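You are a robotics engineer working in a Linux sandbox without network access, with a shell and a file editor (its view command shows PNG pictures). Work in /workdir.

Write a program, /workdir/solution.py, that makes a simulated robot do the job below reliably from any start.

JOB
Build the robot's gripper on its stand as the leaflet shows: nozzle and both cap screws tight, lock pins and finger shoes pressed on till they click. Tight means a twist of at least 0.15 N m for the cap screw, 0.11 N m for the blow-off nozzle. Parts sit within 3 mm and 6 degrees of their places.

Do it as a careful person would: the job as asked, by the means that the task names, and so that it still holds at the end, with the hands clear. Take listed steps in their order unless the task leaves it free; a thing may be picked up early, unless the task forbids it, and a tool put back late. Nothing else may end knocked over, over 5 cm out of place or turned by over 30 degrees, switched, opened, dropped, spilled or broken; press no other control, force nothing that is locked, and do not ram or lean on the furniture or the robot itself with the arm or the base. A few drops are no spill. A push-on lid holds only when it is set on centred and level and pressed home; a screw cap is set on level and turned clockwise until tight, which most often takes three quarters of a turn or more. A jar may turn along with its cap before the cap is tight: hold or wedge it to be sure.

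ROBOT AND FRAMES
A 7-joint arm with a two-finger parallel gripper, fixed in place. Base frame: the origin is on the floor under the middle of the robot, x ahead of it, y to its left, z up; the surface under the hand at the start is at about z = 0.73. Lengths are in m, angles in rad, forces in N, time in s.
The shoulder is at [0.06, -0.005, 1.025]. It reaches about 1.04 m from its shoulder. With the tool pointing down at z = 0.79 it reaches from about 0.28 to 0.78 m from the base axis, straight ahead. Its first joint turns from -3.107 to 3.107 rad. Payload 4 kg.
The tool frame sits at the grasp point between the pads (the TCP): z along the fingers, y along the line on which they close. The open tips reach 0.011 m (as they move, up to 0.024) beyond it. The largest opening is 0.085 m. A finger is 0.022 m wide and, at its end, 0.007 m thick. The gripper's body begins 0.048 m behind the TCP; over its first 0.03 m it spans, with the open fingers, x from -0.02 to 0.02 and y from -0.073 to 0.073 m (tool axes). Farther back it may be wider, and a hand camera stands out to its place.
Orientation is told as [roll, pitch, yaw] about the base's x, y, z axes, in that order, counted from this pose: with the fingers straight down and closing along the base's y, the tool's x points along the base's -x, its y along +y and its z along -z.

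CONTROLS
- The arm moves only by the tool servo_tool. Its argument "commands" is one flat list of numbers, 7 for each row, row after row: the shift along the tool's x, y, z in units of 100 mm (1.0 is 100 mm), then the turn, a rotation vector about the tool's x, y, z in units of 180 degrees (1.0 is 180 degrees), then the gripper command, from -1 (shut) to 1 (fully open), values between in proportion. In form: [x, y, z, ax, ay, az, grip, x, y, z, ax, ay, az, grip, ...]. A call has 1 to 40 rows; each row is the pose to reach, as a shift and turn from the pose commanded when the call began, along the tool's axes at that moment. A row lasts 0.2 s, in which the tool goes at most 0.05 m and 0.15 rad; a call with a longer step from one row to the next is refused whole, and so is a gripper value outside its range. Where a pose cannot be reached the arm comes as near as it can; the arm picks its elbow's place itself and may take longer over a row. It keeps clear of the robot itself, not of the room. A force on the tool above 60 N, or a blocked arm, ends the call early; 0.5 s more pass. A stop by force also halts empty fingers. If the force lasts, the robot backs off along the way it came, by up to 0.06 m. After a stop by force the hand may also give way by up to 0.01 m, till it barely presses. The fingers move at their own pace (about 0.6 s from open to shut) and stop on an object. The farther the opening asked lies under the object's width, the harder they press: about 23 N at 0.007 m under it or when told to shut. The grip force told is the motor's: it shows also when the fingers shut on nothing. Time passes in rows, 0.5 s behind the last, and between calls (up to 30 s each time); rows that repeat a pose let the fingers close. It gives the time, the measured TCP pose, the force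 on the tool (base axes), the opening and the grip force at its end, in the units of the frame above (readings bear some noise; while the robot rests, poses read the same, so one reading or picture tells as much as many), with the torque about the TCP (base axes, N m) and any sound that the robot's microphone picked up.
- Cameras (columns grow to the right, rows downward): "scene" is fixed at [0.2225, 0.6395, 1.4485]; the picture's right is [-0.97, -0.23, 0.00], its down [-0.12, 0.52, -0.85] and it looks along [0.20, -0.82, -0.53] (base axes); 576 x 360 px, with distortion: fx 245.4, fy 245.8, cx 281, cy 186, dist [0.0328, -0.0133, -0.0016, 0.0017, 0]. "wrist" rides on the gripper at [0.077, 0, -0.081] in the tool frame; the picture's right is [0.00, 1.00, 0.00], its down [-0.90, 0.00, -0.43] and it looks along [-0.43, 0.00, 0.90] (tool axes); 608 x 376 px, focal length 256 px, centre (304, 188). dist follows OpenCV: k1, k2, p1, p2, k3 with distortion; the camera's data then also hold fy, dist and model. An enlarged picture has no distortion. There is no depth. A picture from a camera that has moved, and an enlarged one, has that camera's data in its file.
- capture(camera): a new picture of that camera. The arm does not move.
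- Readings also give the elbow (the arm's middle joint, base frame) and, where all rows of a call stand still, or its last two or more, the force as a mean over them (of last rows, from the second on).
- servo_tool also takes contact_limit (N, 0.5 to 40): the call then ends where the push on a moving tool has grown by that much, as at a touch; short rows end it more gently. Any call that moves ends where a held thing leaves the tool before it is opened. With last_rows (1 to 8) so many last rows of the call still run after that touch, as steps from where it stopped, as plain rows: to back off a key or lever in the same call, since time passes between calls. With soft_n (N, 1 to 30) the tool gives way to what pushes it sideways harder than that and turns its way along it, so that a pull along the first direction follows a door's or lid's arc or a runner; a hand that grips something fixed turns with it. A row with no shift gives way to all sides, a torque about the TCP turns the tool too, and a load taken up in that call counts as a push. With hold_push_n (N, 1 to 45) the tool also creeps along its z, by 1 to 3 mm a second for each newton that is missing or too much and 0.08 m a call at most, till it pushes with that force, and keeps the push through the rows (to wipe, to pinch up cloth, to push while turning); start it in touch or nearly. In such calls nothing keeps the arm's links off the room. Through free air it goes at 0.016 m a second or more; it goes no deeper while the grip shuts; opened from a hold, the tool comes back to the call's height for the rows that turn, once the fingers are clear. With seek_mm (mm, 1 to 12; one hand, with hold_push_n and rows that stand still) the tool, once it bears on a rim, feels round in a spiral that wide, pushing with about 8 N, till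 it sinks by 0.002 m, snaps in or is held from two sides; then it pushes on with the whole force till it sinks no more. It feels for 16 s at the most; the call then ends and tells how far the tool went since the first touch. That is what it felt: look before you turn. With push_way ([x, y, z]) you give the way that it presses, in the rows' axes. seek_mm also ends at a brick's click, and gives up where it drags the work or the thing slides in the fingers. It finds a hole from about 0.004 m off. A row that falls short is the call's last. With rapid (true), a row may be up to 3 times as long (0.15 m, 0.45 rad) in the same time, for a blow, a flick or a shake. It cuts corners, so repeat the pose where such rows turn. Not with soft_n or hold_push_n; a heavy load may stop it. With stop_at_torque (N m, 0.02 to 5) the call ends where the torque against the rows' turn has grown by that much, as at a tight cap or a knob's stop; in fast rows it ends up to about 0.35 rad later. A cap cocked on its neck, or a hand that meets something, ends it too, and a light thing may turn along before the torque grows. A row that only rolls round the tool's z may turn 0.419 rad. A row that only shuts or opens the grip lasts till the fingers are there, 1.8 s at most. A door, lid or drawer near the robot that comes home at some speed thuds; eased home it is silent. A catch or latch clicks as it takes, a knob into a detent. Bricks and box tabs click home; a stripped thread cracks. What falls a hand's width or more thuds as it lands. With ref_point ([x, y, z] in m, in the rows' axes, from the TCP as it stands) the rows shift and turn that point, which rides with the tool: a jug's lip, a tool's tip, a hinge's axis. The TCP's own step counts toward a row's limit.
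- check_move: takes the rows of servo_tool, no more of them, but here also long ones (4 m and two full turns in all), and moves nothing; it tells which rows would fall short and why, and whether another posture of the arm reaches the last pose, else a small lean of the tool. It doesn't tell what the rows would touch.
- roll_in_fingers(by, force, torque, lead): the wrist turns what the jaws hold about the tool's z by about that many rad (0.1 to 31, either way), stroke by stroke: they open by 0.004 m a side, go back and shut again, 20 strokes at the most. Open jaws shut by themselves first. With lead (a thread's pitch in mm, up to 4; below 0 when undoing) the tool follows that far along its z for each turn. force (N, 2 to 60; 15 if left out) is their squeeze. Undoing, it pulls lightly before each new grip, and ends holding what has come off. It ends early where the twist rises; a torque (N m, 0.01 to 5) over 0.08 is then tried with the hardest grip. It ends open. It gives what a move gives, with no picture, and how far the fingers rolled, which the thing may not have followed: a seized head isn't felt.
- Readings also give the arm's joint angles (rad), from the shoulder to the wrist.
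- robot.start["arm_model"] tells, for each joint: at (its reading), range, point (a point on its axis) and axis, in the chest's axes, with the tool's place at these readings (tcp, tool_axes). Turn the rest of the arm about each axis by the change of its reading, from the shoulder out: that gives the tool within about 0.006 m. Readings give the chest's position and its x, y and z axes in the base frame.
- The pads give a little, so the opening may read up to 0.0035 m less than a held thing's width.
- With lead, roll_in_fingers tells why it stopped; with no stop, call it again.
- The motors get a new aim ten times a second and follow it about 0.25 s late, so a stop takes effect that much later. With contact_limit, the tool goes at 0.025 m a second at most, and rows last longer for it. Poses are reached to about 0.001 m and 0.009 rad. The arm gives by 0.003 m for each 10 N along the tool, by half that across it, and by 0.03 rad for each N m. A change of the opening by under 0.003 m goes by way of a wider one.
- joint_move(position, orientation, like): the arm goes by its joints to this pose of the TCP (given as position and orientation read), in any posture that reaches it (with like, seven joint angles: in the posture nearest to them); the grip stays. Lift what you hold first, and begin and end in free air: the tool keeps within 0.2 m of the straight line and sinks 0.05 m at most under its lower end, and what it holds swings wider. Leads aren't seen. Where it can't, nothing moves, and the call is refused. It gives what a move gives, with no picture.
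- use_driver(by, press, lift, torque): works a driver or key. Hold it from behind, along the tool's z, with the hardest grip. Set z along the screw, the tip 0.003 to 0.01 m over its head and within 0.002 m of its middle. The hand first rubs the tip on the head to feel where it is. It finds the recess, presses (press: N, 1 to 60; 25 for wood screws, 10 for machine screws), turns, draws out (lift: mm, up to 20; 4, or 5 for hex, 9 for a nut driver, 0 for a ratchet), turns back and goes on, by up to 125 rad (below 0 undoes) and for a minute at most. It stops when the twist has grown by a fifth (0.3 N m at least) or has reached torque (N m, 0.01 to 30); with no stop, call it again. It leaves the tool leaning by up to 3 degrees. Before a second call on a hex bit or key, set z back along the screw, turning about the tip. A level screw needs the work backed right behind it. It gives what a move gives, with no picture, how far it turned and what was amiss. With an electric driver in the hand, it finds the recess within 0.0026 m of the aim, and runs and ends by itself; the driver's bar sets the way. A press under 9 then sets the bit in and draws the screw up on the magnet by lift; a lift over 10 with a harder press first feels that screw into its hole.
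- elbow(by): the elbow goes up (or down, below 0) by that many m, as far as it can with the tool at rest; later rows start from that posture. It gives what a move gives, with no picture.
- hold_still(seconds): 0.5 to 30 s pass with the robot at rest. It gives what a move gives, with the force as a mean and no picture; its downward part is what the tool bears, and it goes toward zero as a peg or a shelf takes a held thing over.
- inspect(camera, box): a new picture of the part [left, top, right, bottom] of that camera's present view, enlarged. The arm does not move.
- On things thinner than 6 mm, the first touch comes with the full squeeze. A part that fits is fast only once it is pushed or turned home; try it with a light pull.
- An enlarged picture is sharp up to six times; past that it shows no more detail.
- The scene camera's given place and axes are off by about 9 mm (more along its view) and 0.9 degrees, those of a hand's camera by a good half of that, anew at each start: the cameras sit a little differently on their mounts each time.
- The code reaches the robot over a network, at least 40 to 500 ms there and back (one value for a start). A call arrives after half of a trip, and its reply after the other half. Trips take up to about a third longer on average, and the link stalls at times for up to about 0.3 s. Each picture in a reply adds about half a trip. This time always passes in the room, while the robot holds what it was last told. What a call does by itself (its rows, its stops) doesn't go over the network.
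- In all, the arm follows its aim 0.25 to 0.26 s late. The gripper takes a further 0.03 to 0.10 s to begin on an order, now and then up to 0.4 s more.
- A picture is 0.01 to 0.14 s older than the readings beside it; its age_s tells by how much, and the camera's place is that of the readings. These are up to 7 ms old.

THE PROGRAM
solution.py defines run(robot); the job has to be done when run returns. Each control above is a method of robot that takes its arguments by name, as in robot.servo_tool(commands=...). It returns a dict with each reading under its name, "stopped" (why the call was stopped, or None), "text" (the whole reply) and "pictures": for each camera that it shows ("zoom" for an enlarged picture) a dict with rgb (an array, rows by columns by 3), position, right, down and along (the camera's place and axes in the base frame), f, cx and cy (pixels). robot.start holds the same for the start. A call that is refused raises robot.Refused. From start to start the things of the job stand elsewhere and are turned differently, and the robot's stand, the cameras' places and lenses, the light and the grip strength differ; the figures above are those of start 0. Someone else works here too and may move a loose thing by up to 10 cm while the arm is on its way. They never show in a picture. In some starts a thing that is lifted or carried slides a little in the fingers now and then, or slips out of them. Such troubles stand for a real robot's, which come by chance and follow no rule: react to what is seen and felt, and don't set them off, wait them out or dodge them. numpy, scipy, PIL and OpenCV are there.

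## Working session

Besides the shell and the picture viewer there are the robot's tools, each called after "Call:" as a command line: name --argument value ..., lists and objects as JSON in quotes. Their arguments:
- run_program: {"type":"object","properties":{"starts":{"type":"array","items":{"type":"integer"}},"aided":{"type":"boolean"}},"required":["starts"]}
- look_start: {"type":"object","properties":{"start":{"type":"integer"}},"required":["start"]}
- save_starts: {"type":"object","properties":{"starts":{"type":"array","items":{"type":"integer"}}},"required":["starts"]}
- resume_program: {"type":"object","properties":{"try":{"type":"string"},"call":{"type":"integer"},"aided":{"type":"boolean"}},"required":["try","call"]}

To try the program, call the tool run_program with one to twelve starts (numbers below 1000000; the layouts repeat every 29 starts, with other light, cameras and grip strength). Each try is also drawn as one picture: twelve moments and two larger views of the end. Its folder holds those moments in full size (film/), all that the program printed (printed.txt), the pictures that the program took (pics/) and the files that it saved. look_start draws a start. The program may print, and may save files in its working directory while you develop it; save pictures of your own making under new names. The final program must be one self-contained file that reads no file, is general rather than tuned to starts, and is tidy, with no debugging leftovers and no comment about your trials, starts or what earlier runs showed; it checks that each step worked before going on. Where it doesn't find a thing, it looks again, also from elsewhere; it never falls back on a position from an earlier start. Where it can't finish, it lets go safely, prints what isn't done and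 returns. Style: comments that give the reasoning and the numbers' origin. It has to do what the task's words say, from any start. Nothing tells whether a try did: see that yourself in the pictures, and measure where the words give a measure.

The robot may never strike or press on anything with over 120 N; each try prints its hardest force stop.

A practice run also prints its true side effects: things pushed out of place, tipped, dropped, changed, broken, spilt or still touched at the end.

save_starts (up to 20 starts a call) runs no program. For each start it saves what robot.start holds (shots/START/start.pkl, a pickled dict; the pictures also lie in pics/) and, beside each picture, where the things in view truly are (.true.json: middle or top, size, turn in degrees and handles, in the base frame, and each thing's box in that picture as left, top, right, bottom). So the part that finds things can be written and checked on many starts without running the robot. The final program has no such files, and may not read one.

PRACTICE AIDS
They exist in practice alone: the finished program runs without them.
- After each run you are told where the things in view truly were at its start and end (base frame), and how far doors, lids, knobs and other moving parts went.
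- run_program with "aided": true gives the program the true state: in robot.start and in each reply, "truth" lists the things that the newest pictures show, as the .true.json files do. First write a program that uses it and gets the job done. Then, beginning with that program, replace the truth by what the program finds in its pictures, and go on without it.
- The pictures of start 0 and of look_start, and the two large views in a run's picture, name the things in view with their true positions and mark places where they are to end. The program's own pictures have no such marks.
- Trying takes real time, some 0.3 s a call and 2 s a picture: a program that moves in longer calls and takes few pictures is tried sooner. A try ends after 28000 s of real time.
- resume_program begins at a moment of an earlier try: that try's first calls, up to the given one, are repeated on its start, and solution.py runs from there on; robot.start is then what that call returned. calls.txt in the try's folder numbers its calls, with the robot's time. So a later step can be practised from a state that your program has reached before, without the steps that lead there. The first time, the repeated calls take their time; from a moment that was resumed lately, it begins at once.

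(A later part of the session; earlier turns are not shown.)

```bash
cd /workdir; cat src/f_hand.py
```

```text
# ---------------------------------------------------------------- looking and handling

PARTS = {PLATE: 1, BODY: 1, NOZZLE: 1, SHOE: 2, SENSOR: 2, PIN: 2, FINGER: 2, SCREW: 2, DOWEL: 2}


class Held(Thing):
    """A part in the fingers, with its pose in the tool's frame."""

    def __init__(self, part, pose, centre, width, opening):
        super().__init__(part.shape, pose)
        self.part, self.centre, self.width, self.opening = part, centre, width, opening

    @property
    def grips(self):
        return Grips(self.centre, [inv(self.pose)], [self.width], [0.0])


def alike(pose, thing):
    """The key looks the same turned by half a turn; of the two poses, the one nearer to the thing's."""
    return pose @ turn(z=PI) if thing.shape is KEY and pose[:3, 0] @ thing.pose[:3, 0] < 0 else pose


class Eyes:
    """Finds the things with the wrist camera and keeps their places."""

    def __init__(self, robot):
        self.robot, self.arm = robot, Arm(robot)
        self.lens = robot.start["pictures"]["wrist"]
        self.camera = None
        self.things = []        # all that stands somewhere
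        self.loose = []         # the parts among them that are still to be mounted
        self.held = None
        self.random = np.random.default_rng(0)

    def others(self, thing):
        return [t for t in self.things if t is not thing]

    def forget(self, part):
        self.things, self.loose = self.others(part), [t for t in self.loose if t is not part]

    def go(self, T, opening=None):
        """Takes the tool through the air to T."""
        arm = self.arm
        for _ in range(3):
            poses = path(arm.aim, T, arm.width if self.held else max(opening or 0, arm.width), self.held, self.things)
            if poses is None:
                raise Trouble("there is no free way for the hand")
            arrived = arm.follow(poses + [T, T], opening)
            self.feel()
            if arm.raise_elbow(0.45 if arrived else 0.1):
                arrived = arrived and arm.move(T, rest=2)
            if arrived:
                return
        raise Trouble(f"the arm did not get there ({arm.stopped or 'it fell short'})")

    def feel(self):
        """Checks that what was in the hand still is."""
        if self.held and self.arm.width < self.held.opening - 4:
            part = self.held.part
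            part.pose, part.belief, self.held = self.arm.pose @ self.held.pose, 0.0, None
            part.pose = supported(part, self.things)
            self.things.append(part)
            raise Trouble(f"the {part.shape.name} has left the fingers")

    def shoot(self, points=None, margin=0.0):
        """A picture from where the camera is: all of it, or enlarged round the points."""
        if points is None:
            picture = self.robot.capture(camera="wrist")["pictures"]["wrist"]
        else:
            local = carry(inv(self.arm.pose @ Camera.MOUNT @ self.camera.error), points)
            depth, size = np.maximum(local[:, 2:], 40), np.array(self.lens["rgb"].shape[1::-1])
            pixels = (self.lens["cx"], self.lens["cy"]) + self.lens["f"] * local[:, :2] / depth
            border = max(margin * self.lens["f"] / depth.mean(), 8)
            low = np.clip(pixels.min(0) - border, 0, size - 40)
            high = np.clip(pixels.max(0) + border, low + 40, size)
            picture = self.robot.inspect(camera="wrist", box=[int(x) for x in (*low, *high)])["pictures"]["zoom"]
        self.camera = self.camera or Camera(picture["rgb"])
        return View(picture, self.camera, self.arm.width)

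    def look(self, point, points, distance, lean=(0, 0, 0), up=None, margin=0.0):
        """Goes to look at a point and gives the view in a list, which is empty if there is no way to."""
        up = unit((point - SHOULDER) * (1, 1, 0)) if up is None else up
        for T in view_poses(point, distance, np.array(lean), up):
            if clearance(Thing(hand_shape(WIDEST, WIDEST), T), self.things) >= 25:
                self.go(T, WIDEST)
                return [self.shoot(points, margin)]
        return []

    def explore(self):
        """Finds the stand, the camera's error, and all the other things."""
        self.things, self.loose = [], []
        for azimuth in (-0.3, 0.4, -1.0, 1.1):
            outward = np.array([np.cos(azimuth), np.sin(azimuth), 0])
            T = next(view_poses(SHOULDER * (1, 1, 0) + BENCH * UP + 600 * outward, 520, np.zeros(3), outward))
            if not self.camera:
                self.arm.unfold(T)
            self.go(T, WIDEST)
            found = search(STAND, [self.shoot()], [], 1)
            if found and found[0].belief > 0.4:
                break
        else:
            raise Trouble("the stand is not to be seen")
        self.stand = found[0]
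        self.things.append(self.stand)
        views = self.calibrate()
        self.things.append(find_leaflet(views, self.stand, self.things))
        self.tray, self.key, self.holder = (self.find(shape, views) for shape in (TRAY, KEY, HOLDER))
        self.key_home = frame(self.key.pose[:3, 0], UP, carry(self.holder.pose, (0, 0, 4)))
        for shape, count in PARTS.items():
            self.loose += self.discover(shape, views, count)

    def calibrate(self):
        """Finds how the camera sits on its mount, from views of the stand that differ in all ways.

        Only views with the stand off their middle tell the camera's roll from the stand's turn, so
        a wide view and those of a survey count too. These are returned.
        """
        X, Y = self.stand.pose[:3, 0], self.stand.pose[:3, 1]
        close, offsets, leeway = [], [], (20, 20, 5, 0.002, 0.002, 1)
        for distance, lean, up in ((340, 0.6 * Y, Y), (260, 0.35 * X, Y + 2 * X), (420, 0 * X, Y + 2 * X),
                                   (300, 0 * X, Y), (260, -0.35 * X, Y - 2 * X), (280, -0.35 * Y, Y)):
            for view in self.look(self.stand.middle, carry(self.stand.pose, STAND.corners), distance, lean, up, 18):
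                close.append(view)
                offsets.append((view.hand.pose - self.arm.pose)[:3, 3])
        fit(self.stand, close, [], 14, leeway, calibrate=True)
        views = self.look(carry(self.stand.pose, (0, 190, 0)), None, 520, up=Y) + self.survey()
        if [fit(self.stand, close + views, [], reach, leeway, calibrate=True) for reach in (5, 2)][-1] < SURE:
            raise Trouble("the views of the stand do not agree")
        # The tool's readings, the camera's places and the bench's height differ by a millimetre or so.
        rise = (BENCH - self.stand.pose[2, 3]) * UP
        self.stand.pose = frame(self.stand.pose[:3, 0], UP, self.stand.pose[:3, 3] + rise)
        self.camera.rise += rise[2]
        self.arm.rebase(np.mean(offsets, axis=0) + rise)
        return views

    def survey(self, spots=None):
        """Views from above of these spots, or of all the bench round the stand; each overlaps the next by half."""
        if spots is None:
            spots = carry(self.stand.pose, [(x, y, 0) for row, y in enumerate((250, 90, -70, -230))
                                            for x in (-360, -160, 40, 240, 440)[::(-1) ** row]])
        field = np.array([(-210, -125, 0), (210, -125, 0), (210, 125, 0), (-210, 125, 0)]) @ self.stand.pose[:3, :3].T
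        return [view for spot in spots for view in self.look(spot, spot + field, 440, up=self.stand.pose[:3, 1])]

    def discover(self, shape, views, wanted):
        """Up to so many new things of a shape. Doubtful ones count only after a close look."""
        kept = []
        for thing in search(shape, views, self.things, wanted, lambda p: np.linalg.norm((p - SHOULDER)[:2]) < 1000)[:wanted + 3]:
            if len(kept) < wanted and all(np.linalg.norm(t.middle - thing.middle) > shape.radius / 2 for t in kept):
                self.things.append(thing)
                resting_pose = supported(thing, self.others(thing))
                if thing.belief > SURE and thing.upright and gap(resting_pose, thing.pose)[0] < 4:
                    thing.pose = resting_pose
                    kept.append(thing)
                elif self.examine(thing):
                    kept.append(thing)
                else:
                    self.forget(thing)
        return kept

    def find(self, shape, views=(), near=None):
        """A new thing of a shape: from these views, else round the point near, else anywhere."""
        found = self.discover(shape, views, 1)
        if not found and near is not None:
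            near = near * (1, 1, 0) + BENCH * UP
            found = self.discover(shape, self.survey(near + np.outer((-60, 0, 60), self.stand.pose[:3, 1] + self.stand.pose[:3, 0])), 1)
        found = found or self.discover(shape, self.survey(), 1)
        if not found:
            raise Trouble(f"the {shape.name} is not to be seen")
        return found[0]

    def close_views(self, thing, choice=0):
        """A view of the thing from above, and one from the side from which the least of it is hidden (choice 1: the other)."""
        middle, corners = thing.middle, carry(thing.pose, thing.shape.corners)
        distance, outward = 170 + 1.2 * thing.shape.radius, unit((middle - SHOULDER) * (1, 1, 0))
        points = thing.skin()[::7]

        def hidden(lean):
            eye = middle - unit(lean - UP) * distance
            return np.mean(cast(self.others(thing), eye, unit(points - eye))[0] < np.linalg.norm(points - eye, axis=1))

        side = sorted((0.55 * np.cross(UP, outward) * s + 0.15 * outward for s in (1, -1)), key=hidden)[choice]
        return [view for lean in (0 * side, side) for view in self.look(middle, corners, distance, lean, margin=16)]

    def measure(self, thing, views, others, rise=4.0):
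        """Fits a thing that is about where it was thought to be, and up to rise higher or lower; it may lean."""
        axis = thing.pose[:3, abs(thing.pose[2, :3]).argmax()]
        level, middle = abs(axis[2]) > 0.99, thing.middle
        upward = axis * np.sign(axis[2])
        squared = shift(*middle) @ turn(*unit(np.cross(upward, UP)) * angle_between(upward, UP)) @ shift(*-middle) @ thing.pose
        tries = []
        for tilt, pose in ((0.002, squared), (0.1, thing.pose))[not level:]:
            trial = Thing(thing.shape, pose)
            score = belief(trial, views, others, 4, leeway=(20, 20, rise, tilt, tilt, 1))
            # Resting straight is exact where it holds, so a lean has to be plain to be believed.
            doubt = 0.08 + (abs(trial.pose[2, :3]).max() > np.cos(0.035))
            tries.append((score - doubt * (level and tilt == 0.1), score, trial.pose))
        _, thing.belief, thing.pose = max(tries, key=lambda t: t[0])

    def measure_at_rest(self, thing, views, others):
        """Fits a loose thing. What is under it tells its height better than the views do, unless it is propped up."""
        self.measure(thing, views, others)
        resting_thing = Thing(thing.shape, supported(thing, others))
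        sunk = (resting_thing.pose - thing.pose)[2, 3]
        self.measure(resting_thing, views, others, rise=0.05)
        if resting_thing.belief > thing.belief * (0.7 if abs(sunk) < 2.5 or (sunk > 0 and thing.upright) else 1):
            thing.pose, thing.belief = resting_thing.pose, resting_thing.belief

    def examine(self, thing):
        """Looks closely at a loose thing and puts its pose right; tells whether it is there."""
        views, others = self.close_views(thing), self.others(thing)
        self.measure_at_rest(thing, views, others)
        for rival in search(thing.shape, views, others, 1)[:1] if thing.belief < 0.6 else ():
            if np.linalg.norm(rival.middle - thing.middle) < 40:
                self.measure_at_rest(rival, views, others)
                if rival.belief > thing.belief:
                    thing.pose, thing.belief = alike(rival.pose, thing), rival.belief
        if thing.shape is SHOE and thing.belief > 0.35:
            self.find_hollow(thing, views)
        return thing.belief > 0.35

    def find_hollow(self, shoe, views):
        """Tells a shoe's foot from its top, by a look at one of them."""
        poses = shoe.pose, shoe.pose @ shift(z=19) @ UPSIDE_DOWN
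        for pose, reverse in (poses, poses[::-1]):
            foot, inward = pose[:3, 3], pose[:3, 2]
            if abs(inward[2]) < 0.5:
                views = self.look(foot, carry(pose, SHOE.corners), 200, 0.9 * inward, margin=10)
            for view in views:
                eye = view.pose[:3, 3]
                free = cast(self.others(shoe), eye, unit(foot - eye)[None])[0][0] > np.linalg.norm(foot - eye)
                if free and unit(foot - eye) @ inward > 0.3:
                    shoe.pose = pose if hollow(pose, view) else reverse
                    return


class Hands(Eyes):
    """Takes parts up and sets them down."""

    def fetch(self, part, goal=None):
        """Takes a part in hand with a grip that suits the station that goal(things) gives, or any parking place.

        Returns the station and the grip. On the way the part may be set down and gripped anew.
        """
        misses = 0
        for _ in range(10):
            if misses > 3:
                break
            if not (part.belief and self.examine(part)):
                self.find_again(part)
            others = self.others(part)
            # Every third miss gives a grip of another kind its chance.
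            hops = misses % 3 < 2 and plan(resting(part, others), goal and goal(others), self.stand, self.tray)
            last = hops and len(hops) == 1
            hops = hops or rescue(part, others, self.stand, self.random)
            if not hops or not self.pick(part, *hops[0][:2]):
                misses += 1
                continue
            _, grip, end = hops[0]
            if last:
                return end, grip
            self.lower(end, grip)
            self.release(end, grip)
            misses = 0
        raise Trouble(f"the {part.shape.name} could not be taken up")

    def find_again(self, part):
        self.things = self.others(part)
        found = self.find(part.shape, near=part.middle)
        part.pose, self.things = alike(found.pose, part), self.others(found) + [part]
        self.examine(part)

    def reach(self, part, station, grip):
        """Brings the open fingers round a part. Gives the pose that they will leave it in, or None."""
        arm, (pose, tool, opening) = self.arm, station.choice(grip)
        self.go(tool @ shift(z=-HOVER), opening)
        # A last look, since someone may have moved the part while the arm was on its way.
        view = self.shoot(carry(part.pose, part.shape.corners), 10)
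        outline = Outline(part, view, station.things)
        if len(outline.points) > 15 and outline.agreement() < 0.15:
            return None
        arm.move(tool @ shift(z=-25), step=12, contact_limit=6)
        if arm.settle(tool @ shift(z=-20), contact_limit=6):
            if arm.follow([tool @ shift(z=-back) for back in (15, 11, 8, 6, 4, 2, 1, 0, 0, 0)], contact_limit=6):
                if gap(arm.pose, tool)[0] > 1.2:
                    arm.aim = arm.pose
                    arm.move(tool, rest=2, contact_limit=6)
        if gap(arm.pose, tool)[0] < 3:
            return pose
        arm.move(tool @ shift(z=-HOVER), step=12)
        return None

    def pick(self, part, station, grip):
        """Grips a part and lifts it free; tells whether that worked."""
        arm, grips, opening = self.arm, station.grips, station.choice(grip)[2]
        pose = self.reach(part, station, grip)
        if pose is None:
            return False
        arm.follow([arm.aim], 0)
        if grips.width[grip] - 4 < arm.width < opening - 2:
            self.held = Held(part, self.squared(inv(arm.pose) @ pose, grips, grip), grips.centre, grips.width[grip], arm.width)
            self.things = self.others(part)
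            lifted = arm.move(shift(*station.way * (station.depth + 8)) @ arm.aim, step=5, contact_limit=20)
            self.feel()
            if lifted:
                return True
        self.let_go(opening)
        return False

    @staticmethod
    def squared(seen, grips, grip):
        """A part's pose in the shut fingers: they centre and square it, and leave it three freedoms of six."""
        planned = inv(grips.poses[grip])
        centre = carry(planned, grips.centre)
        offset = (carry(seen, grips.centre) - centre) * (1, 0, 1)
        return shift(*centre + offset) @ turn(y=rotation_vector(seen @ inv(planned))[1]) @ shift(*-centre) @ planned

    def check_hold(self):
        """Looks whether the part has slid in the fingers, and allows for it."""
        held = self.held
        view = self.shoot(carry(self.arm.pose @ held.pose, held.shape.corners), 10)
        tool = view.hand.pose
        part = Thing(held.shape, tool @ held.pose)
        agreement = fit(part, [view], self.things, 5, (1, 0.1, 2.5, 0.003, 0.03, 0.003), tool[:3, :3])
        # One view places a small part to some 2 mm, so less than that is no slide.
        if agreement > 0.4 and gap(inv(tool) @ part.pose, held.pose)[0] > 2.5:
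            held.pose = inv(tool) @ part.pose

    def sight_tip(self):
        """Finds the held key's tip, which a small pivot in the fingers moves far.

        One view cannot tell its height from its place, so it first touches the tray.
        """
        arm, held, tray = self.arm, self.held, self.tray
        spots = carry(tray.pose, np.mgrid[-70:71:10, 30:51:10, 28:29].reshape(3, -1).T)
        room = np.minimum(np.min([t.distance(spots) for t in self.others(tray)], axis=0), 40)
        spots = spots[np.argsort(np.linalg.norm(spots - tray.middle, axis=1) / 100 - room)]
        stations = (Station(KEY, shift(*spot), 0, self.things, spins=12, grips=held.grips) for spot in spots[:6])
        station = next((s for s in stations if s.suits(0)), None)
        if station is None:
            return
        pose, tool, _ = station.choice(0)
        self.go(shift(z=15) @ tool)
        arm.move(shift(z=-10) @ tool, step=1.5, contact_limit=2)
        arm.press(-UP, 2, 4)
        held.pose = held.pose @ shift(z=-self.height(station))
        arm.move(shift(z=25) @ tool, rest=2)
        self.feel()
        view = self.shoot((arm.pose @ held.pose)[None, :3, 3], 18)
        tip = find_tip(view.hand.pose @ held.pose, view)
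        if tip is not None:
            tip = carry(inv(view.hand.pose), tip)
            held.pose = frame(held.pose[:3, 0], carry(held.pose, HOLDS[KEY][0]) - tip, tip)

    def tap(self, part, force):
        """Pushes on a part's top with the shut fingers; tells how much higher it is than its pose has it."""
        arm = self.arm
        station = Station(part.shape, part.pose, 0, self.others(part), usual_grips(part.shape).straight)
        tool = station.choice(best_grip(station))[1]
        tool = shift(z=part.skin()[:, 2].max() + tip_reach(0) - tool[2, 3]) @ tool
        self.go(shift(z=15) @ tool, 0)
        arm.move(shift(z=-10) @ tool, step=1.5, contact_limit=3)
        arm.press(-UP, force, 4 + force // 4)
        rise = (arm.pose - tool)[2, 3]
        arm.move(shift(z=30) @ arm.aim, step=10)
        return rise

    def height(self, station):
        """How far the held part still is from a station."""
        return ((self.arm.pose @ self.held.pose) - station.pose)[:3, 3] @ station.way

    def lower(self, station, grip):
        """Brings the held part down to a station, into its hole if it has one."""
        arm, pose, way, depth = self.arm, station.choice(grip)[0], station.way, station.depth

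        def tool(height):
            return shift(*way * height) @ pose @ inv(self.held.pose)

        if self.held.shape is KEY and depth:
            self.sight_tip()
        self.go(tool(depth + 20))
        if self.held.shape is not KEY:
            self.check_hold()
        arm.move(tool(depth + 5), step=6, contact_limit=5)
        arm.settle(tool(depth + 5), contact_limit=5)
        # Short rows keep the first touch gentle; the chamfers lead a part in from about half a mm off.
        arm.move(tool(-3), step=1.5, contact_limit=7)
        self.feel()
        entered = max(3.5, depth - 5) if depth else 6.0
        if depth and self.height(station) > entered:
            arm.press(-way, 5, 6)
        if depth and self.height(station) > entered:
            arm.press(-way, 10, 2, seek_mm=4)
        self.feel()
        if self.height(station) > entered:
            raise Trouble(f"the {self.held.shape.name} stays {self.height(station):.0f} mm above its place")
        if depth > 6 and self.height(station) > 3:
            arm.press(-way, 10, 8)

    def let_go(self, opening):
        """Opens the fingers and draws them back."""
        arm = self.arm
        if self.held:
            self.held.part.pose = arm.pose @ self.held.pose
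            self.things.append(self.held.part)
        self.held = None
        arm.follow([arm.aim], opening)
        arm.move(arm.aim @ shift(z=-HOVER), step=12, contact_limit=15)

    def release(self, station, grip):
        """Lets go at a station; in a hole of the tray the part slides to the bottom."""
        part = self.held.part
        self.let_go(station.choice(grip)[2])
        if station.depth and self.tray.distance(station.pose[None, :3, 3])[0] < 0:
            part.pose = supported(Thing(part.shape, station.choice(grip)[0]), [self.tray])

    def set_down(self):
        """Parks the held part: upright if the grip allows, else on the bench as it hangs."""
        held, stand = self.held, self.stand
        hanging = self.arm.pose @ held.pose
        for stations in (parking(held.shape, stand, self.tray, self.things, grips=held.grips),
                         on_the_bench(held.shape, shift(*-hanging[:3, 3]) @ hanging, free_spots(held.shape, stand, self.things),
                                      self.things, spins=1, grips=held.grips)):
            for station in sorted(stations, key=lambda s: s.cost.min()):
                if station.suits(0):
                    self.lower(station, 0)
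                    return self.release(station, 0)
        raise Trouble(f"there is no place to set the {held.shape.name} down")

    def free_hand(self):
        """After trouble: sets down what is held and takes the hand up, as far as that can be done."""
        arm = self.arm
        for _ in range(3):
            try:
                arm.aim = arm.pose
                if not self.held:
                    return self.let_go(min(arm.width + 8, WIDEST))
                arm.move(shift(z=25) @ arm.aim, step=3, contact_limit=20)
                self.feel()
                return self.set_down()
            except (Trouble, self.robot.Refused):
                pass
        # With no way to a free place, the part goes straight down till it bears on something.
        arm.move(shift(z=BENCH - arm.pose[2, 3]) @ arm.pose, step=3, contact_limit=5)
        self.let_go(min(arm.width + 8, WIDEST))
```

```bash
cd /workdir; cat src/g_job.py; cat dev/t_job.py; cat dev/o.py; cat dev/build.py; cat dev/tr.sh
```

```text
# ---------------------------------------------------------------- the job

# The leaflet's parts in their order: the shape, what it sits on, its pose on that, and how far it slides in.
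SIDES = {"left": -1, "right": 1}
STEPS = {"plate": (PLATE, "stand", shift(z=40), 10),
         **{f"{side} dowel": (DOWEL, "plate", shift(38 * s, -11, 4), 10) for side, s in SIDES.items()},
         "body": (BODY, "plate", shift(z=14), 16),
         **{f"{side} screw": (SCREW, "body", shift(66 * s, 0, -3), 11) for side, s in SIDES.items()},
         "nozzle": (NOZZLE, "plate", shift(97.5, 0, 9), 5),
         **{f"{side} sensor": (SENSOR, "body", shift(24 * s, -33, 10), 16) for side, s in SIDES.items()},
         **{f"{side} finger": (FINGER, "body", turn(z=PI * (s < 0)) @ shift(33, 0, 46), 7) for side, s in SIDES.items()},
         **{f"{side} pin": (PIN, f"{side} finger", shift(9, 0, -6), 18) for side in SIDES},
         **{f"{side} shoe": (SHOE, f"{side} finger", shift(-13, 0, 44), 12) for side in SIDES}}
LEAD = 1.25 / (2 * PI)      # an M8 screw sinks so many mm for each rad, 7 mm in all
BACKLASH = 0.07             # the key turns so far to either side in the socket


class Job(Hands):
    def __init__(self, robot):
        super().__init__(robot)
        self.parts = {}         # by the names of the steps
        self.tight = set()      # the names of the screws that are

    def work(self):
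        """The steps in their order, as (what, action)."""
        steps = [("finding the things", self.explore), ("clearing the stand", self.clear)]
        for name in STEPS:
            steps.append((f"mounting the {name}", functools.partial(self.mount, name)))
            if name == "right screw":
                steps += [("tightening the screws", self.tighten_screws), ("putting the key back", self.put_back)]
            if name == "nozzle":
                steps.append(("tightening the nozzle", self.tighten_nozzle))
        return steps

    def build(self):
        steps = self.work()
        for index, (what, action) in enumerate(steps):
            for _ in range(6):
                try:
                    action()
                    break
                except (Trouble, self.robot.Refused) as trouble:
                    print(f"Trouble with {what}: {trouble}.")
                    self.free_hand()
            else:
                print("Not done: " + ", ".join(what for what, _ in steps[index:]) + ".")
                break
        self.arm.move(shift(z=40) @ self.arm.aim, contact_limit=10)

    def clear(self):
        """Parks the parts that lie on the plate, or where the gripper will hem them in."""
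        built = {"stand": self.stand}
        for name, (shape, base, pose, _) in STEPS.items():
            built[name] = Thing(shape, built[base].pose @ pose)
        gripper = list(built.values())[1:]
        for part in sorted((t for t in self.loose if t.shape is not PLATE), key=lambda t: -t.pose[2, 3]):
            if not part.belief:
                self.find_again(part)
            lifted = [Thing(PLATE, shift(z=z) @ t.pose) for t in self.loose if t.shape is PLATE for z in (8, 22)]
            column = [Thing(part.shape, shift(z=z) @ part.pose) for z in (15, 40, 65)]
            if (clearance(Thing(part.shape, shift(z=4) @ part.pose), lifted, 1) < 0.5
                    or min(clearance(t, gripper, 12) for t in column) < 11):
                station, grip = self.fetch(part)
                self.lower(station, grip)
                self.release(station, grip)

    def next_part(self, shape):
        parts = [t for t in self.loose if t.shape is shape] or [self.find(shape)]
        part = max(parts, key=lambda t: t.belief + t.upright)
        self.loose = [t for t in self.loose if t is not part]
        return part

    def sits(self, part):
        """Looks whether a part sits where it was put, and notes how it has used its play."""
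        pose, views = part.pose, []
        # The job allows 3 mm and 6 degrees, of which some is left for the error of the look.
        # A screw that is not yet turned in may lean farther.
        slack = 1.8 if part.shape is SCREW else 1.0
        for side in (0, 1):
            seen = Thing(part.shape, pose)
            views += self.close_views(part, side)
            self.measure(seen, views, self.others(part))
            offset = np.linalg.norm((seen.middle - part.middle) * (1, 1, 0.8))
            angle = angle_between(seen.pose[:3, 2], UP) if part.shape.spins else gap(seen.pose, pose)[1]
            if seen.belief > 0.3 and offset < 2.5 * slack and angle < 0.09 * slack:
                part.pose = frame(seen.pose[:3, 0], UP, (*seen.middle[:2], 0)) @ shift(*-part.shape.middle[:2], pose[2, 3])
                return True
        return False

    def mount(self, name):
        shape, below, pose, depth = STEPS[name]
        base = self.parts.get(below, self.stand)
        if name not in self.parts:
            self.parts[name] = self.next_part(shape)
        elif base is not self.stand and not self.sits(base):
            # What went wrong has moved the part below too. It can be set anew while nothing else is on it.
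            if not any(STEPS[other][1] == below for other in self.parts if other != name):
                self.mount(below)
        part, pose = self.parts[name], base.pose @ pose
        station, grip = self.fetch(part, lambda things: Station(shape, pose, depth, things, usual_grips(shape).straight))
        snaps, clicks = shape in (PIN, SHOE), self.arm.clicks
        self.lower(station, grip)
        if snaps and self.arm.clicks == clicks:
            self.arm.press(-UP, 22, 10)         # more would push the part through the fingers
        self.release(station, grip)
        part.pose = station.choice(grip)[0]
        if snaps and self.arm.clicks == clicks and self.tap(part, 40) > 1.2 and self.arm.clicks == clicks:
            raise Trouble(f"the {shape.name} does not click")
        if not (snaps and self.arm.clicks > clicks or self.sits(part)):
            raise Trouble(f"the {shape.name} is not seen at its place")

    def tighten_screws(self):
        names = [f"{side} screw" for side in SIDES if f"{side} screw" not in self.tight]
        for name in names:
            screw = self.parts[name]
            screw.pose = shift(z=self.tap(screw, 4)) @ screw.pose
            if not -2.5 < (carry(screw.pose, (0, 0, 26)) - self.seat(name))[2] < 9.5:
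                self.mount(name)
                raise Trouble(f"the {name} did not stand in its thread")
            views = self.close_views(screw)
            self.measure(screw, views, self.others(screw), rise=0.05)
            if screw.belief < 0.3:
                raise Trouble(f"the {name} is not seen")
            yaw = socket_heading(screw, views[0])
            screw.pose = frame((np.cos(yaw), np.sin(yaw), 0), screw.pose[:3, 2], screw.pose[:3, 3])
        # A hand that leans by over 30 degrees cannot swing far round the key.
        self.fetch(self.key, lambda things: Station(KEY, shift(*self.seat(names[0]) + 8 * UP), 0, things,
                                                    usual_grips(KEY).poses[:, 2, 2] < -0.85, spins=12))
        self.sight_tip()
        for name in names:
            self.drive(self.parts[name], self.seat(name))
            self.tight.add(name)

    def seat(self, name):
        """Where the middle of a screw's top is when it is tight."""
        return carry(self.parts["body"].pose @ STEPS[name][2], (0, 0, 26 - 7))

    def key_at(self, point, yaw, rise=0.0):
        """The tool's pose that has the key upright, with its tip so far above the point."""
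        return shift(*point + rise * UP) @ turn(z=yaw) @ inv(self.held.pose)

    def key_yaw(self, near):
        return near + (heading(self.arm.pose @ self.held.pose) - near + PI) % (2 * PI) - PI

    def drive(self, screw, seat):
        """Turns a screw tight in strokes round the key, which need not lie along the tool's axis."""
        arm, top, socket = self.arm, carry(screw.pose, (0, 0, 26)), heading(screw.pose)
        yaws = np.arange(0, 4 * PI, PI / 24)
        within = np.isfinite(strain(np.array([self.key_at(seat, yaw, 5) for yaw in yaws])))
        arc = max((list(yaws[list(run)]) for fine, run in itertools.groupby(range(96), within.__getitem__) if fine),
                  key=len, default=[0])
        first, last = min(arc[-1], arc[0] + 5.2), arc[0]
        if first - last < 2:
            raise Trouble("the arm cannot swing the key")
        start = first - (first - socket) % (PI / 3)
        self.go(self.key_at(top, start, 20))
        while top[2] > seat[2] - 3:
            self.enter(top, start)
            tip = np.r_[seat[:2], (arm.pose @ self.held.pose)[2, 3]]

            def turning(a, b, step):
                poses = [self.key_at(tip, yaw, (yaw - start) * LEAD) for yaw in np.linspace(a, b, 2 + int(abs(a - b) / step))]
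                return straight(arm.aim, poses[1]) + poses[2:]

            # A fast stroke runs on after its stop, so that only feels for the seat. From there a slow one
            # goes on to 0.24 N m, which leaves a margin over the 0.15 asked for.
            arm.follow(turning(start, last, 0.135), stop_at_torque=0.12)
            yaw, tight = self.key_yaw((start + last) / 2), False
            if "torque" in arm.stopped:
                arm.follow(turning(yaw, yaw + BACKLASH, 0.1))
                arm.follow(turning(yaw + BACKLASH, yaw - 0.65, 0.02), stop_at_torque=0.24)
                yaw, tight = self.key_yaw(yaw), "torque" in arm.stopped
            self.feel()
            socket, top = yaw + BACKLASH, np.r_[seat[:2], top[2] - max(start - yaw - BACKLASH, 0) * LEAD]
            screw.pose = shift(*top - 26 * UP)
            out = turning(yaw, socket, 0.1) + [self.key_at(top, socket, rise) for rise in (-3, 0, 3, 6, 6, 6)]
            if tight:
                arm.follow(out + [self.key_at(top, socket, rise) for rise in (15, 25)])
                if top[2] > seat[2] + 2.5:
                    raise Trouble(f"the screw binds {top[2] - seat[2]:.0f} mm above its seat")
                screw.pose = shift(*seat - 26 * UP)
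                return
            start = first - (first - socket) % (PI / 3)
            back = np.linspace(socket, start, 2 + int(abs(start - socket) / 0.145))[1:]
            arm.follow(out + [self.key_at(top, yaw, 6) for yaw in back])
            arm.raise_elbow(0.6)
        raise Trouble("the screw does not come tight")

    def enter(self, top, yaw):
        """Sets the key into a screw's socket. There it sinks by 5 mm, but by 2 mm only if the flats don't match."""
        arm = self.arm

        def off(rise):
            return (arm.pose @ self.held.pose)[:3, 3] - top - rise * UP

        for attempt in range(4):
            if attempt == 2:
                self.sight_tip()
                self.go(self.key_at(top, yaw, 20))
            for _ in range(4):
                arm.move(self.key_at(top, yaw, 3), step=8, rest=2)
                if (abs(off(3)) < (0.6, 0.6, 1.5)).all():
                    break
                arm.aim = shift(*off(3)) @ arm.aim
            arm.move(self.key_at(top, yaw, -7), step=1.2, contact_limit=4)
            for twists in ([0] * 4, [0.1, 0.2, 0.1, 0, -0.1, -0.2, -0.1, 0, 0]):
                if off(0)[2] > -4:
                    tip = off(0) + top
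                    arm.press(-UP, 5, [shift(*tip) @ turn(z=twist) @ shift(*-tip) @ arm.aim for twist in twists])
            self.feel()
            if -8.5 < off(0)[2] < -3.5:
                return
            arm.move(shift(z=-off(6)[2]) @ arm.aim, step=4)
        raise Trouble("the key does not go into the screw")

    def put_back(self):
        station, grip = self.held and Station(KEY, self.key_home, 30, self.things, grips=self.held.grips), 0
        if not (station and station.suits(grip)):
            if self.held:
                self.set_down()
            station, grip = self.fetch(self.key, lambda things: Station(KEY, self.key_home, 30, things))
        self.lower(station, grip)
        self.release(station, grip)
        self.key.pose = self.key_home
        if not self.examine(self.key) or gap(self.key.pose, self.key_home)[0] > 8:
            raise Trouble("the key is not seen in its holder")

    def tighten_nozzle(self):
        nozzle = self.parts["nozzle"]
        station = Station(NOZZLE, nozzle.pose, 0, self.others(nozzle), usual_grips(NOZZLE).centred)
        grip = best_grip(station)
        if self.reach(nozzle, station, grip) is None:
            raise Trouble("the fingers do not get round the nozzle")
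        # 0.16 N m leaves a margin over the 0.11 asked for; the thread's pitch is 1.5 mm.
        for _ in range(4):
            self.arm.control("roll_in_fingers", by=31, force=15, torque=0.16, lead=1.5)
            if "rose to the torque" in self.arm.stopped:
                break
        else:
            raise Trouble(f"the nozzle did not come tight ({self.arm.stopped})")
        self.let_go(station.choice(grip)[2])
        nozzle.pose[2, 3] = self.parts["plate"].pose[2, 3] + 3
        if not self.sits(nozzle):
            raise Trouble("the nozzle is not seen at its place")


def run(robot):
    Job(robot).build()


# ---- development only: trace of the job
import time, pickle, traceback, os
TS_ = {'plate': (15.5, 0, 7), 'body': (0, -10.5, 26), 'finger': (0, 0, 28), 'pin': (0, 0, 17.5), 'sensor': (0, 0, 21.5), 'dowel': (0, 0, 13),
       'screw': (0, 0, 13), 'nozzle': (0, 0, 41.5), 'shoe': (0, 0, 9.5), 'key': (0, 0, 62)}
SHAPES_ = {v.name: v for v in list(globals().values()) if isinstance(v, Shape)}
OPT = {}
class Pk(pickle.Pickler):
    def persistent_id(s, o):
        if isinstance(o, Shape): return o.name
        if isinstance(o, (View, Recorder)): return '-'
        if isinstance(o, type) and o in (Thing, Camera, Arm): return '*' + o.__name__
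class Un(pickle.Unpickler):
    def persistent_load(s, n): return REC if n == '-' else globals()[n[1:]] if n[0] == '*' else SHAPES_[n]
def log(*a):
    TR.write(f"[{REC.n} {REC.t:.0f}s cpu{time.process_time():.0f}] " + ' '.join(str(np.round(x, 1)) if isinstance(x, (float, np.ndarray, np.floating)) else str(x) for x in a) + '\n'); TR.flush()
def vs_truth(t):
    k = t.shape.name.split()[-1]; c = [x for x in REC.truth if x['name'].split()[-1] == k]
    if k not in TS_ or not c: return ''
    m = carry(t.pose, TS_[k]); x = min(c, key=lambda x: np.linalg.norm(np.array(x['centre']) * 1000 - m))
    dy = (np.degrees(heading(t.pose)) - x['yaw'] + 90) % 180 - 90
    return f"err {np.round(m - np.array(x['centre']) * 1000, 1)} " + ('' if t.shape.spins else f"dyaw {dy:.1f} ") + f"tilt {np.degrees(angle_between(t.pose[:3, 2], UP)):.0f}/{x['tilt']}"
def where(t): return carry(inv(JOB.stand.pose), t.middle).round(0) if hasattr(JOB, 'stand') else t.middle.round(0)
def wrap(owner, name, after, before=None):
    f = owner[name] if isinstance(owner, dict) else getattr(owner, name)
    def g(*a, **k):
        if before: before(*a, **k)
        r = f(*a, **k)
        if after: after(r, *a, **k)
        return r
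    if isinstance(owner, dict): owner[name] = g
    else: setattr(owner, name, g)
def hops_text(h):
    return 'NONE' if not h else '>'.join(f"{np.degrees(angle_between(-a.choice(g)[1][:3, 2], UP)):.0f}/{np.degrees(angle_between(-b.choice(g)[1][:3, 2], UP)):.0f} w{a.grips.width[g]} o{a.choice(g)[2]}/{b.choice(g)[2]} c{a.cost[:, g].min():.1f}/{b.cost[:, g].min():.1f} at{(carry(inv(a.grips.poses[g]), a.grips.centre) - (0, 0, tip_reach(a.grips.width[g])))[::2].round()}" for a, g, b in h)
def run(robot):
    global REC, TR, JOB
    REC, TR = Recorder(robot), open('trace.txt', 'w')
    np.set_printoptions(suppress=True)
    wrap(Eyes, 'measure', lambda r, s, t, *a, **k: log(' measure', t.shape.name, where(t), f'b{t.belief:.2f}', vs_truth(t)))
    wrap(Eyes, 'discover', lambda r, s, sh, *a: log(' discover', sh.name, *[f'{where(t)} b{t.belief:.2f}' for t in r]))
    wrap(globals(), 'find_leaflet', lambda r, *a: log(' leaflet', where(r), f'b{r.belief:.2f}', 'cam', JOB.camera.error[:3, 3], 'bias', JOB.arm.bias))
    wrap(globals(), 'plan', lambda r, *a: log(' plan', hops_text(r)))
    wrap(globals(), 'rescue', lambda r, *a: log(' rescue', hops_text(r)))
    wrap(globals(), 'path', lambda r, *a: r is None and log(' path NONE'))
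    wrap(Hands, 'pick', lambda r, s, *a: log(' pick', r, 'width', s.arm.width))
    wrap(Hands, 'check_hold', lambda r, s: log(' hold', (s.held.pose - s.h0)[:3, 3], f'{np.degrees(gap(s.held.pose, s.h0)[1]):.1f}deg', vs_truth(Thing(s.held.shape, s.arm.pose @ s.held.pose))) if s.held else 0, lambda s: setattr(s, 'h0', s.held.pose))
    wrap(Hands, 'lower', lambda r, s, st, g, *a, **k: log(' lowered', (s.arm.pose @ s.held.pose - st.choice(g)[0])[:3, 3], 'F', s.arm.force))
    wrap(Arm, 'press', lambda r, s, w, f, *a, **k: log(' press', f, r, 'z', (s.pose @ JOB.held.pose)[2, 3] - 730 if JOB.held else s.pose[2, 3] - 730, 'F', s.force))
    def trouble(s):
        log('!! TROUBLE', traceback.format_exc().split('\n')[-2]); OPT['n'] = OPT.get('n', 0) + 1
        if OPT['n'] >= OPT.get('troubles', 7): raise RuntimeError('too many troubles')
    wrap(Hands, 'free_hand', None, trouble)
    wrap(Hands, 'tap', lambda r, s, p, f: log(' tap', p.shape.name, f, 'rise', r, 'top', p.skin()[:, 2].max() - 730 + r))
    def key_truth():
        return [(np.round(np.array(x['centre']) * 1000, 1), x['tilt']) for x in REC.truth if x['name'].split()[-1] == 'key']
    wrap(Hands, 'sight_tip', lambda r, s: log(' tip', (s.held.pose - s.h0)[:3, 3], f'{np.degrees(gap(s.held.pose, s.h0)[1]):.1f}deg', vs_truth(Thing(KEY, s.arm.pose @ s.held.pose))), lambda s: setattr(s, 'h0', s.held.pose))
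    wrap(Job, 'enter', lambda r, s, top, yaw: log(' entered', (s.arm.pose @ s.held.pose)[:3, 3] - top, 'F', s.arm.force, 'top', top[2] - 730), lambda s, *a: None)
    wrap(Job, 'sits', lambda r, s, p: log(' sits', p.shape.name, r))
    wrap(Job, 'drive', lambda r, s, *a: log(' driven'))
    def stroke(r, s, poses, *a, **k):
        if 'stop_at_torque' in k: log('  stroke', k['stop_at_torque'], len(poses), 'yaw', np.degrees(heading(s.pose @ JOB.held.pose)), 'tq', np.round(REC.last['wrist_torque'], 2).tolist(), 'F', s.force)
        if REC.t > OPT.get('cap', 2700): raise RuntimeError('time cap')
    wrap(Arm, 'follow', stroke)
    if OPT.get('loose'):
        Job.tighten_screws = Job.tighten_nozzle = Job.put_back = lambda s: None
    REC.log = log
    JOB = job = Job(REC) if not OPT.get('state') else Job.__new__(Job)
    first = 0
    if OPT.get('state'):
        first, job.__dict__ = Un(open(OPT['state'], 'rb')).load(); job.lens = job.lens or dict(rgb=np.zeros((376, 608, 3)), f=256.5, cx=304, cy=188)
    def keep(k):
        d = dict(job.__dict__); d.pop('work'); d['lens'] = dict(job.lens, rgb=np.zeros((376, 608, 0)))
        Pk(open(f'state{k:02d}_{REC.n}.pkl', 'wb')).dump((k, d))
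    steps = job.work()
    def traced(k, what, action):
        def go():
            try:
                if hasattr(job, 'stand') and not job.held: keep(k)
            except Exception as e: log('keep failed', e)
            log('==', k, what); action()
        return what, go
    job.work = lambda: [traced(k, *s) for k, s in enumerate(steps) if first <= k <= OPT.get('last', 99)]
    try:
        job.build()
    except Exception:
        log(traceback.format_exc()); print(traceback.format_exc()[-400:])
    log('end'); print(f'{REC.n} calls, cpu {time.process_time():.0f}')
OPT.update()
"""usage: build.py [extra files]; no extras -> final program"""
import sys,glob
ex=sys.argv[1:]
out=''.join(open(f).read() for f in sorted(glob.glob('/workdir/src/*.py')))
if ex: out+=open('/workdir/dev/record.py').read()+''.join(open(f).read() for f in ex)
open('/workdir/solution.py','w').write(out.rstrip()+'\n')
#!/bin/bash
# usage: tr.sh run [from-pattern]
grep -v '^  \|discover' /workdir/runs/$1/trace.txt | sed -n "/${2:-== 1 }/,\$p" | sed 's/ cpu[0-9]*//; s/  */ /g; s/servo_tool //; s/stopped: //; s/; the commanded pose.*//; s/the force on the tool changed by as much as was asked/touch/; s/the tool went since the first touch/went/; s/stopped in row/row/; s/{.by.: 60[^}]*} //; s/{.contact_limit.: \([0-9]*\)}/cl\1/; s/{.hold_push_n.: 10, .seek_mm.: 4}/seek/' | cut -c1-${3:-230}
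```

```bash
cd /workdir; ls runs | tail -15; cat dev/record.py; cat dev/e1.py; cat dev/e2.py; cat dev/logs.py; cat dev/off.py
```

```text
022_start16
022_start3
022_start9
023_start0
023_start1
023_start10
023_start13
023_start16
023_start2
023_start20
023_start26
023_start4
023_start6
023_start7
023_start9


# ---- development only: log every call for offline replay
KNOWN_ = {'', 'chest axes', 'position', 'mean force', 'chest position', 'contact_force', 'gripper_width', 'joint angles', "joints allow a turn about the tool's z of", 'grip_force', 'elbow', 'orientation', 'time', 'wrist_torque'}
class Recorder:
    def __init__(s, robot):
        import pickle
        s.p = pickle; s.r = robot; s.start = robot.start; s.Refused = robot.Refused; s.f = open('log.pkl', 'wb'); s.n = 0; s.t = 0; s.truth = []; s.log = None
        s.note('start', {}, robot.start)
    def note(s, name, kw, r):
        q = dict(r); q['pictures'] = {c: {k: v for k, v in p.items() if k != 'rgb'} for c, p in r.get('pictures', {}).items()}
        s.p.dump((name, kw, q), s.f); s.f.flush(); s.last = r; s.t = r.get('time', s.t)
        if q['pictures']: s.truth = r.get('truth', [])
        odd = [l for l in r.get('text', '').split('\n') if name not in ('inspect', 'capture') and l.split(':')[0] not in KNOWN_]
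        if s.log and name != 'elbow' and (odd or 'refused' in r or name in ('use_driver', 'roll_in_fingers') or 'seek_mm' in kw):
            s.log('   .', name, {k: v for k, v in kw.items() if k not in ('commands', 'push_way')}, '|', ' | '.join(odd), r.get('refused', ''))
    def __getattr__(s, name):
        def call(**kw):
            s.n += 1
            try: r = getattr(s.r, name)(**kw)
            except s.Refused as e:
                s.note(name, kw, {'refused': str(e)}); raise
            s.note(name, kw, r); return r
        return call
import sys; sys.path.insert(0,'dev')
from logs import *
np.set_printoptions(suppress=True,precision=1,linewidth=250)
run=sys.argv[1]; L=load(run); a,b=int(sys.argv[2]),int(sys.argv[3]); names=sys.argv[4].split(',') if len(sys.argv)>4 else ['key','screw']
for i,(n,kw,r) in enumerate(L):
    if a<=i<=b:
        if 'position' not in r: print(i,n); continue
        p=np.array(r['position'])*1000
        T=sorted((x for x in r.get('truth',[]) if x['name'].split()[-1] in names),key=lambda x:np.linalg.norm((np.array(x['centre'])*1000-p)[:2]))[:2]; T.sort(key=lambda x:x['name'])
        print(i,len(kw.get('commands',[]))//7 or n,*[f'{k[:4]}{v}' for k,v in kw.items() if k not in('commands','push_way','camera','box')],f"t{r['time']:.0f}",*p.round(1),'|',*np.degrees(r['orientation']).round().astype(int),'F',*np.round(r.get('contact_force')).astype(int),f"w{r['gripper_width']*1000:.1f}",'STOP' if r['stopped'] else '',*[l for l in r['text'].split('\n') if l.startswith('heard')],*[f"| {x['name'].split()[-1]} {' '.join(str(round(c*1000)) for c in x['centre'])} y{x['yaw']:.0f} t{x['tilt']}" for x in T])
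import sys,re
for run in sys.argv[1:]:
    out=[];on=False
    for l in open(f'/workdir/runs/{run}/trace.txt'):
        if '== 8' in l: on=True; out.append('\n  8:')
        if '== 10' in l: on=False
        if not on: continue
        if "'contact_limit': 4}" in l: out.append('r'+re.search(r'row (\d+)',l)[1] if 'row' in l else '?')
        elif ' entered' in l: out.append('E'+re.search(r'(-\d\.\d?) *\]',l)[1]+' ')
        elif ' tip ' in l: out.append('T')
        elif 'driven' in l: out.append('DONE\n   ')
        elif 'TROUBLE' in l: out.append('!!'+l.split(':')[-1].strip()[:30])
        elif ' plan' in l: out.append('('+' '.join(l.split()[4:6])+')')
        elif 'stroke 0.2' in l: out.append('slow'+l.split('yaw')[1].split('F')[0])
        elif 'heard' in l: out.append('<'+l.split('heard')[1][:20].strip()+'>')
    print(run,''.join(out))
import pickle,glob,numpy as np
from PIL import Image
def load(run,pics=False):
    out=[]; f=open(f'/workdir/runs/{run}/log.pkl','rb')
    while True:
        try: out.append(pickle.load(f))
        except Exception: break
    if pics:
        F={c:sorted(glob.glob(f'/workdir/runs/{run}/pics/*_{c}.png')) for c in ('scene','wrist','zoom')}
        for i,(n,kw,r) in enumerate(out):
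            for c,p in r.get('pictures',{}).items():
                p['file']=F[c].pop(0)
                if pics is True: p['rgb']=np.array(Image.open(p['file']).convert('RGB'))
    return out
"""offline: source + a run's state + its pictures"""
import os; os.environ['OMP_NUM_THREADS']='1'
import sys,glob; sys.path.insert(0,'/workdir/dev')
import logs
from PIL import Image
exec(''.join(open(f).read() for f in sorted(glob.glob('/workdir/src/*.py')))+open('/workdir/dev/record.py').read()+open('/workdir/dev/t_job.py').read())
REC=None
np.set_printoptions(suppress=True,precision=2,linewidth=200)
def state(run,k):
    f=sorted(glob.glob(f'/workdir/runs/{run}/state{k:02d}_*.pkl'),key=lambda f:int(f.split('_')[-1][:-4]))[0]
    job=Job.__new__(Job); job.__dict__=Un(open(f,'rb')).load()[1]; return job
def views_of(L,job,idx):
    out=[]
    for i in idx:
        for p in L[i][2].get('pictures',{}).values():
            q=dict(p,rgb=np.array(Image.open(p['file']).convert('RGB'))); v=View(q,job.camera,L[i][2].get('gripper_width',.085)*1000); v.i=i; out.append(v)
    return out
def drawn(view,things,size=None):
    im=view.rgb.copy()
    for t in things:
        o=Outline(t,view,[])
        for u,v in view.pixels(carry(t.pose,o.points)): cv2.circle(im,(int(round(u)),int(round(v))),1,(255,0,255),-1)
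    return im
```

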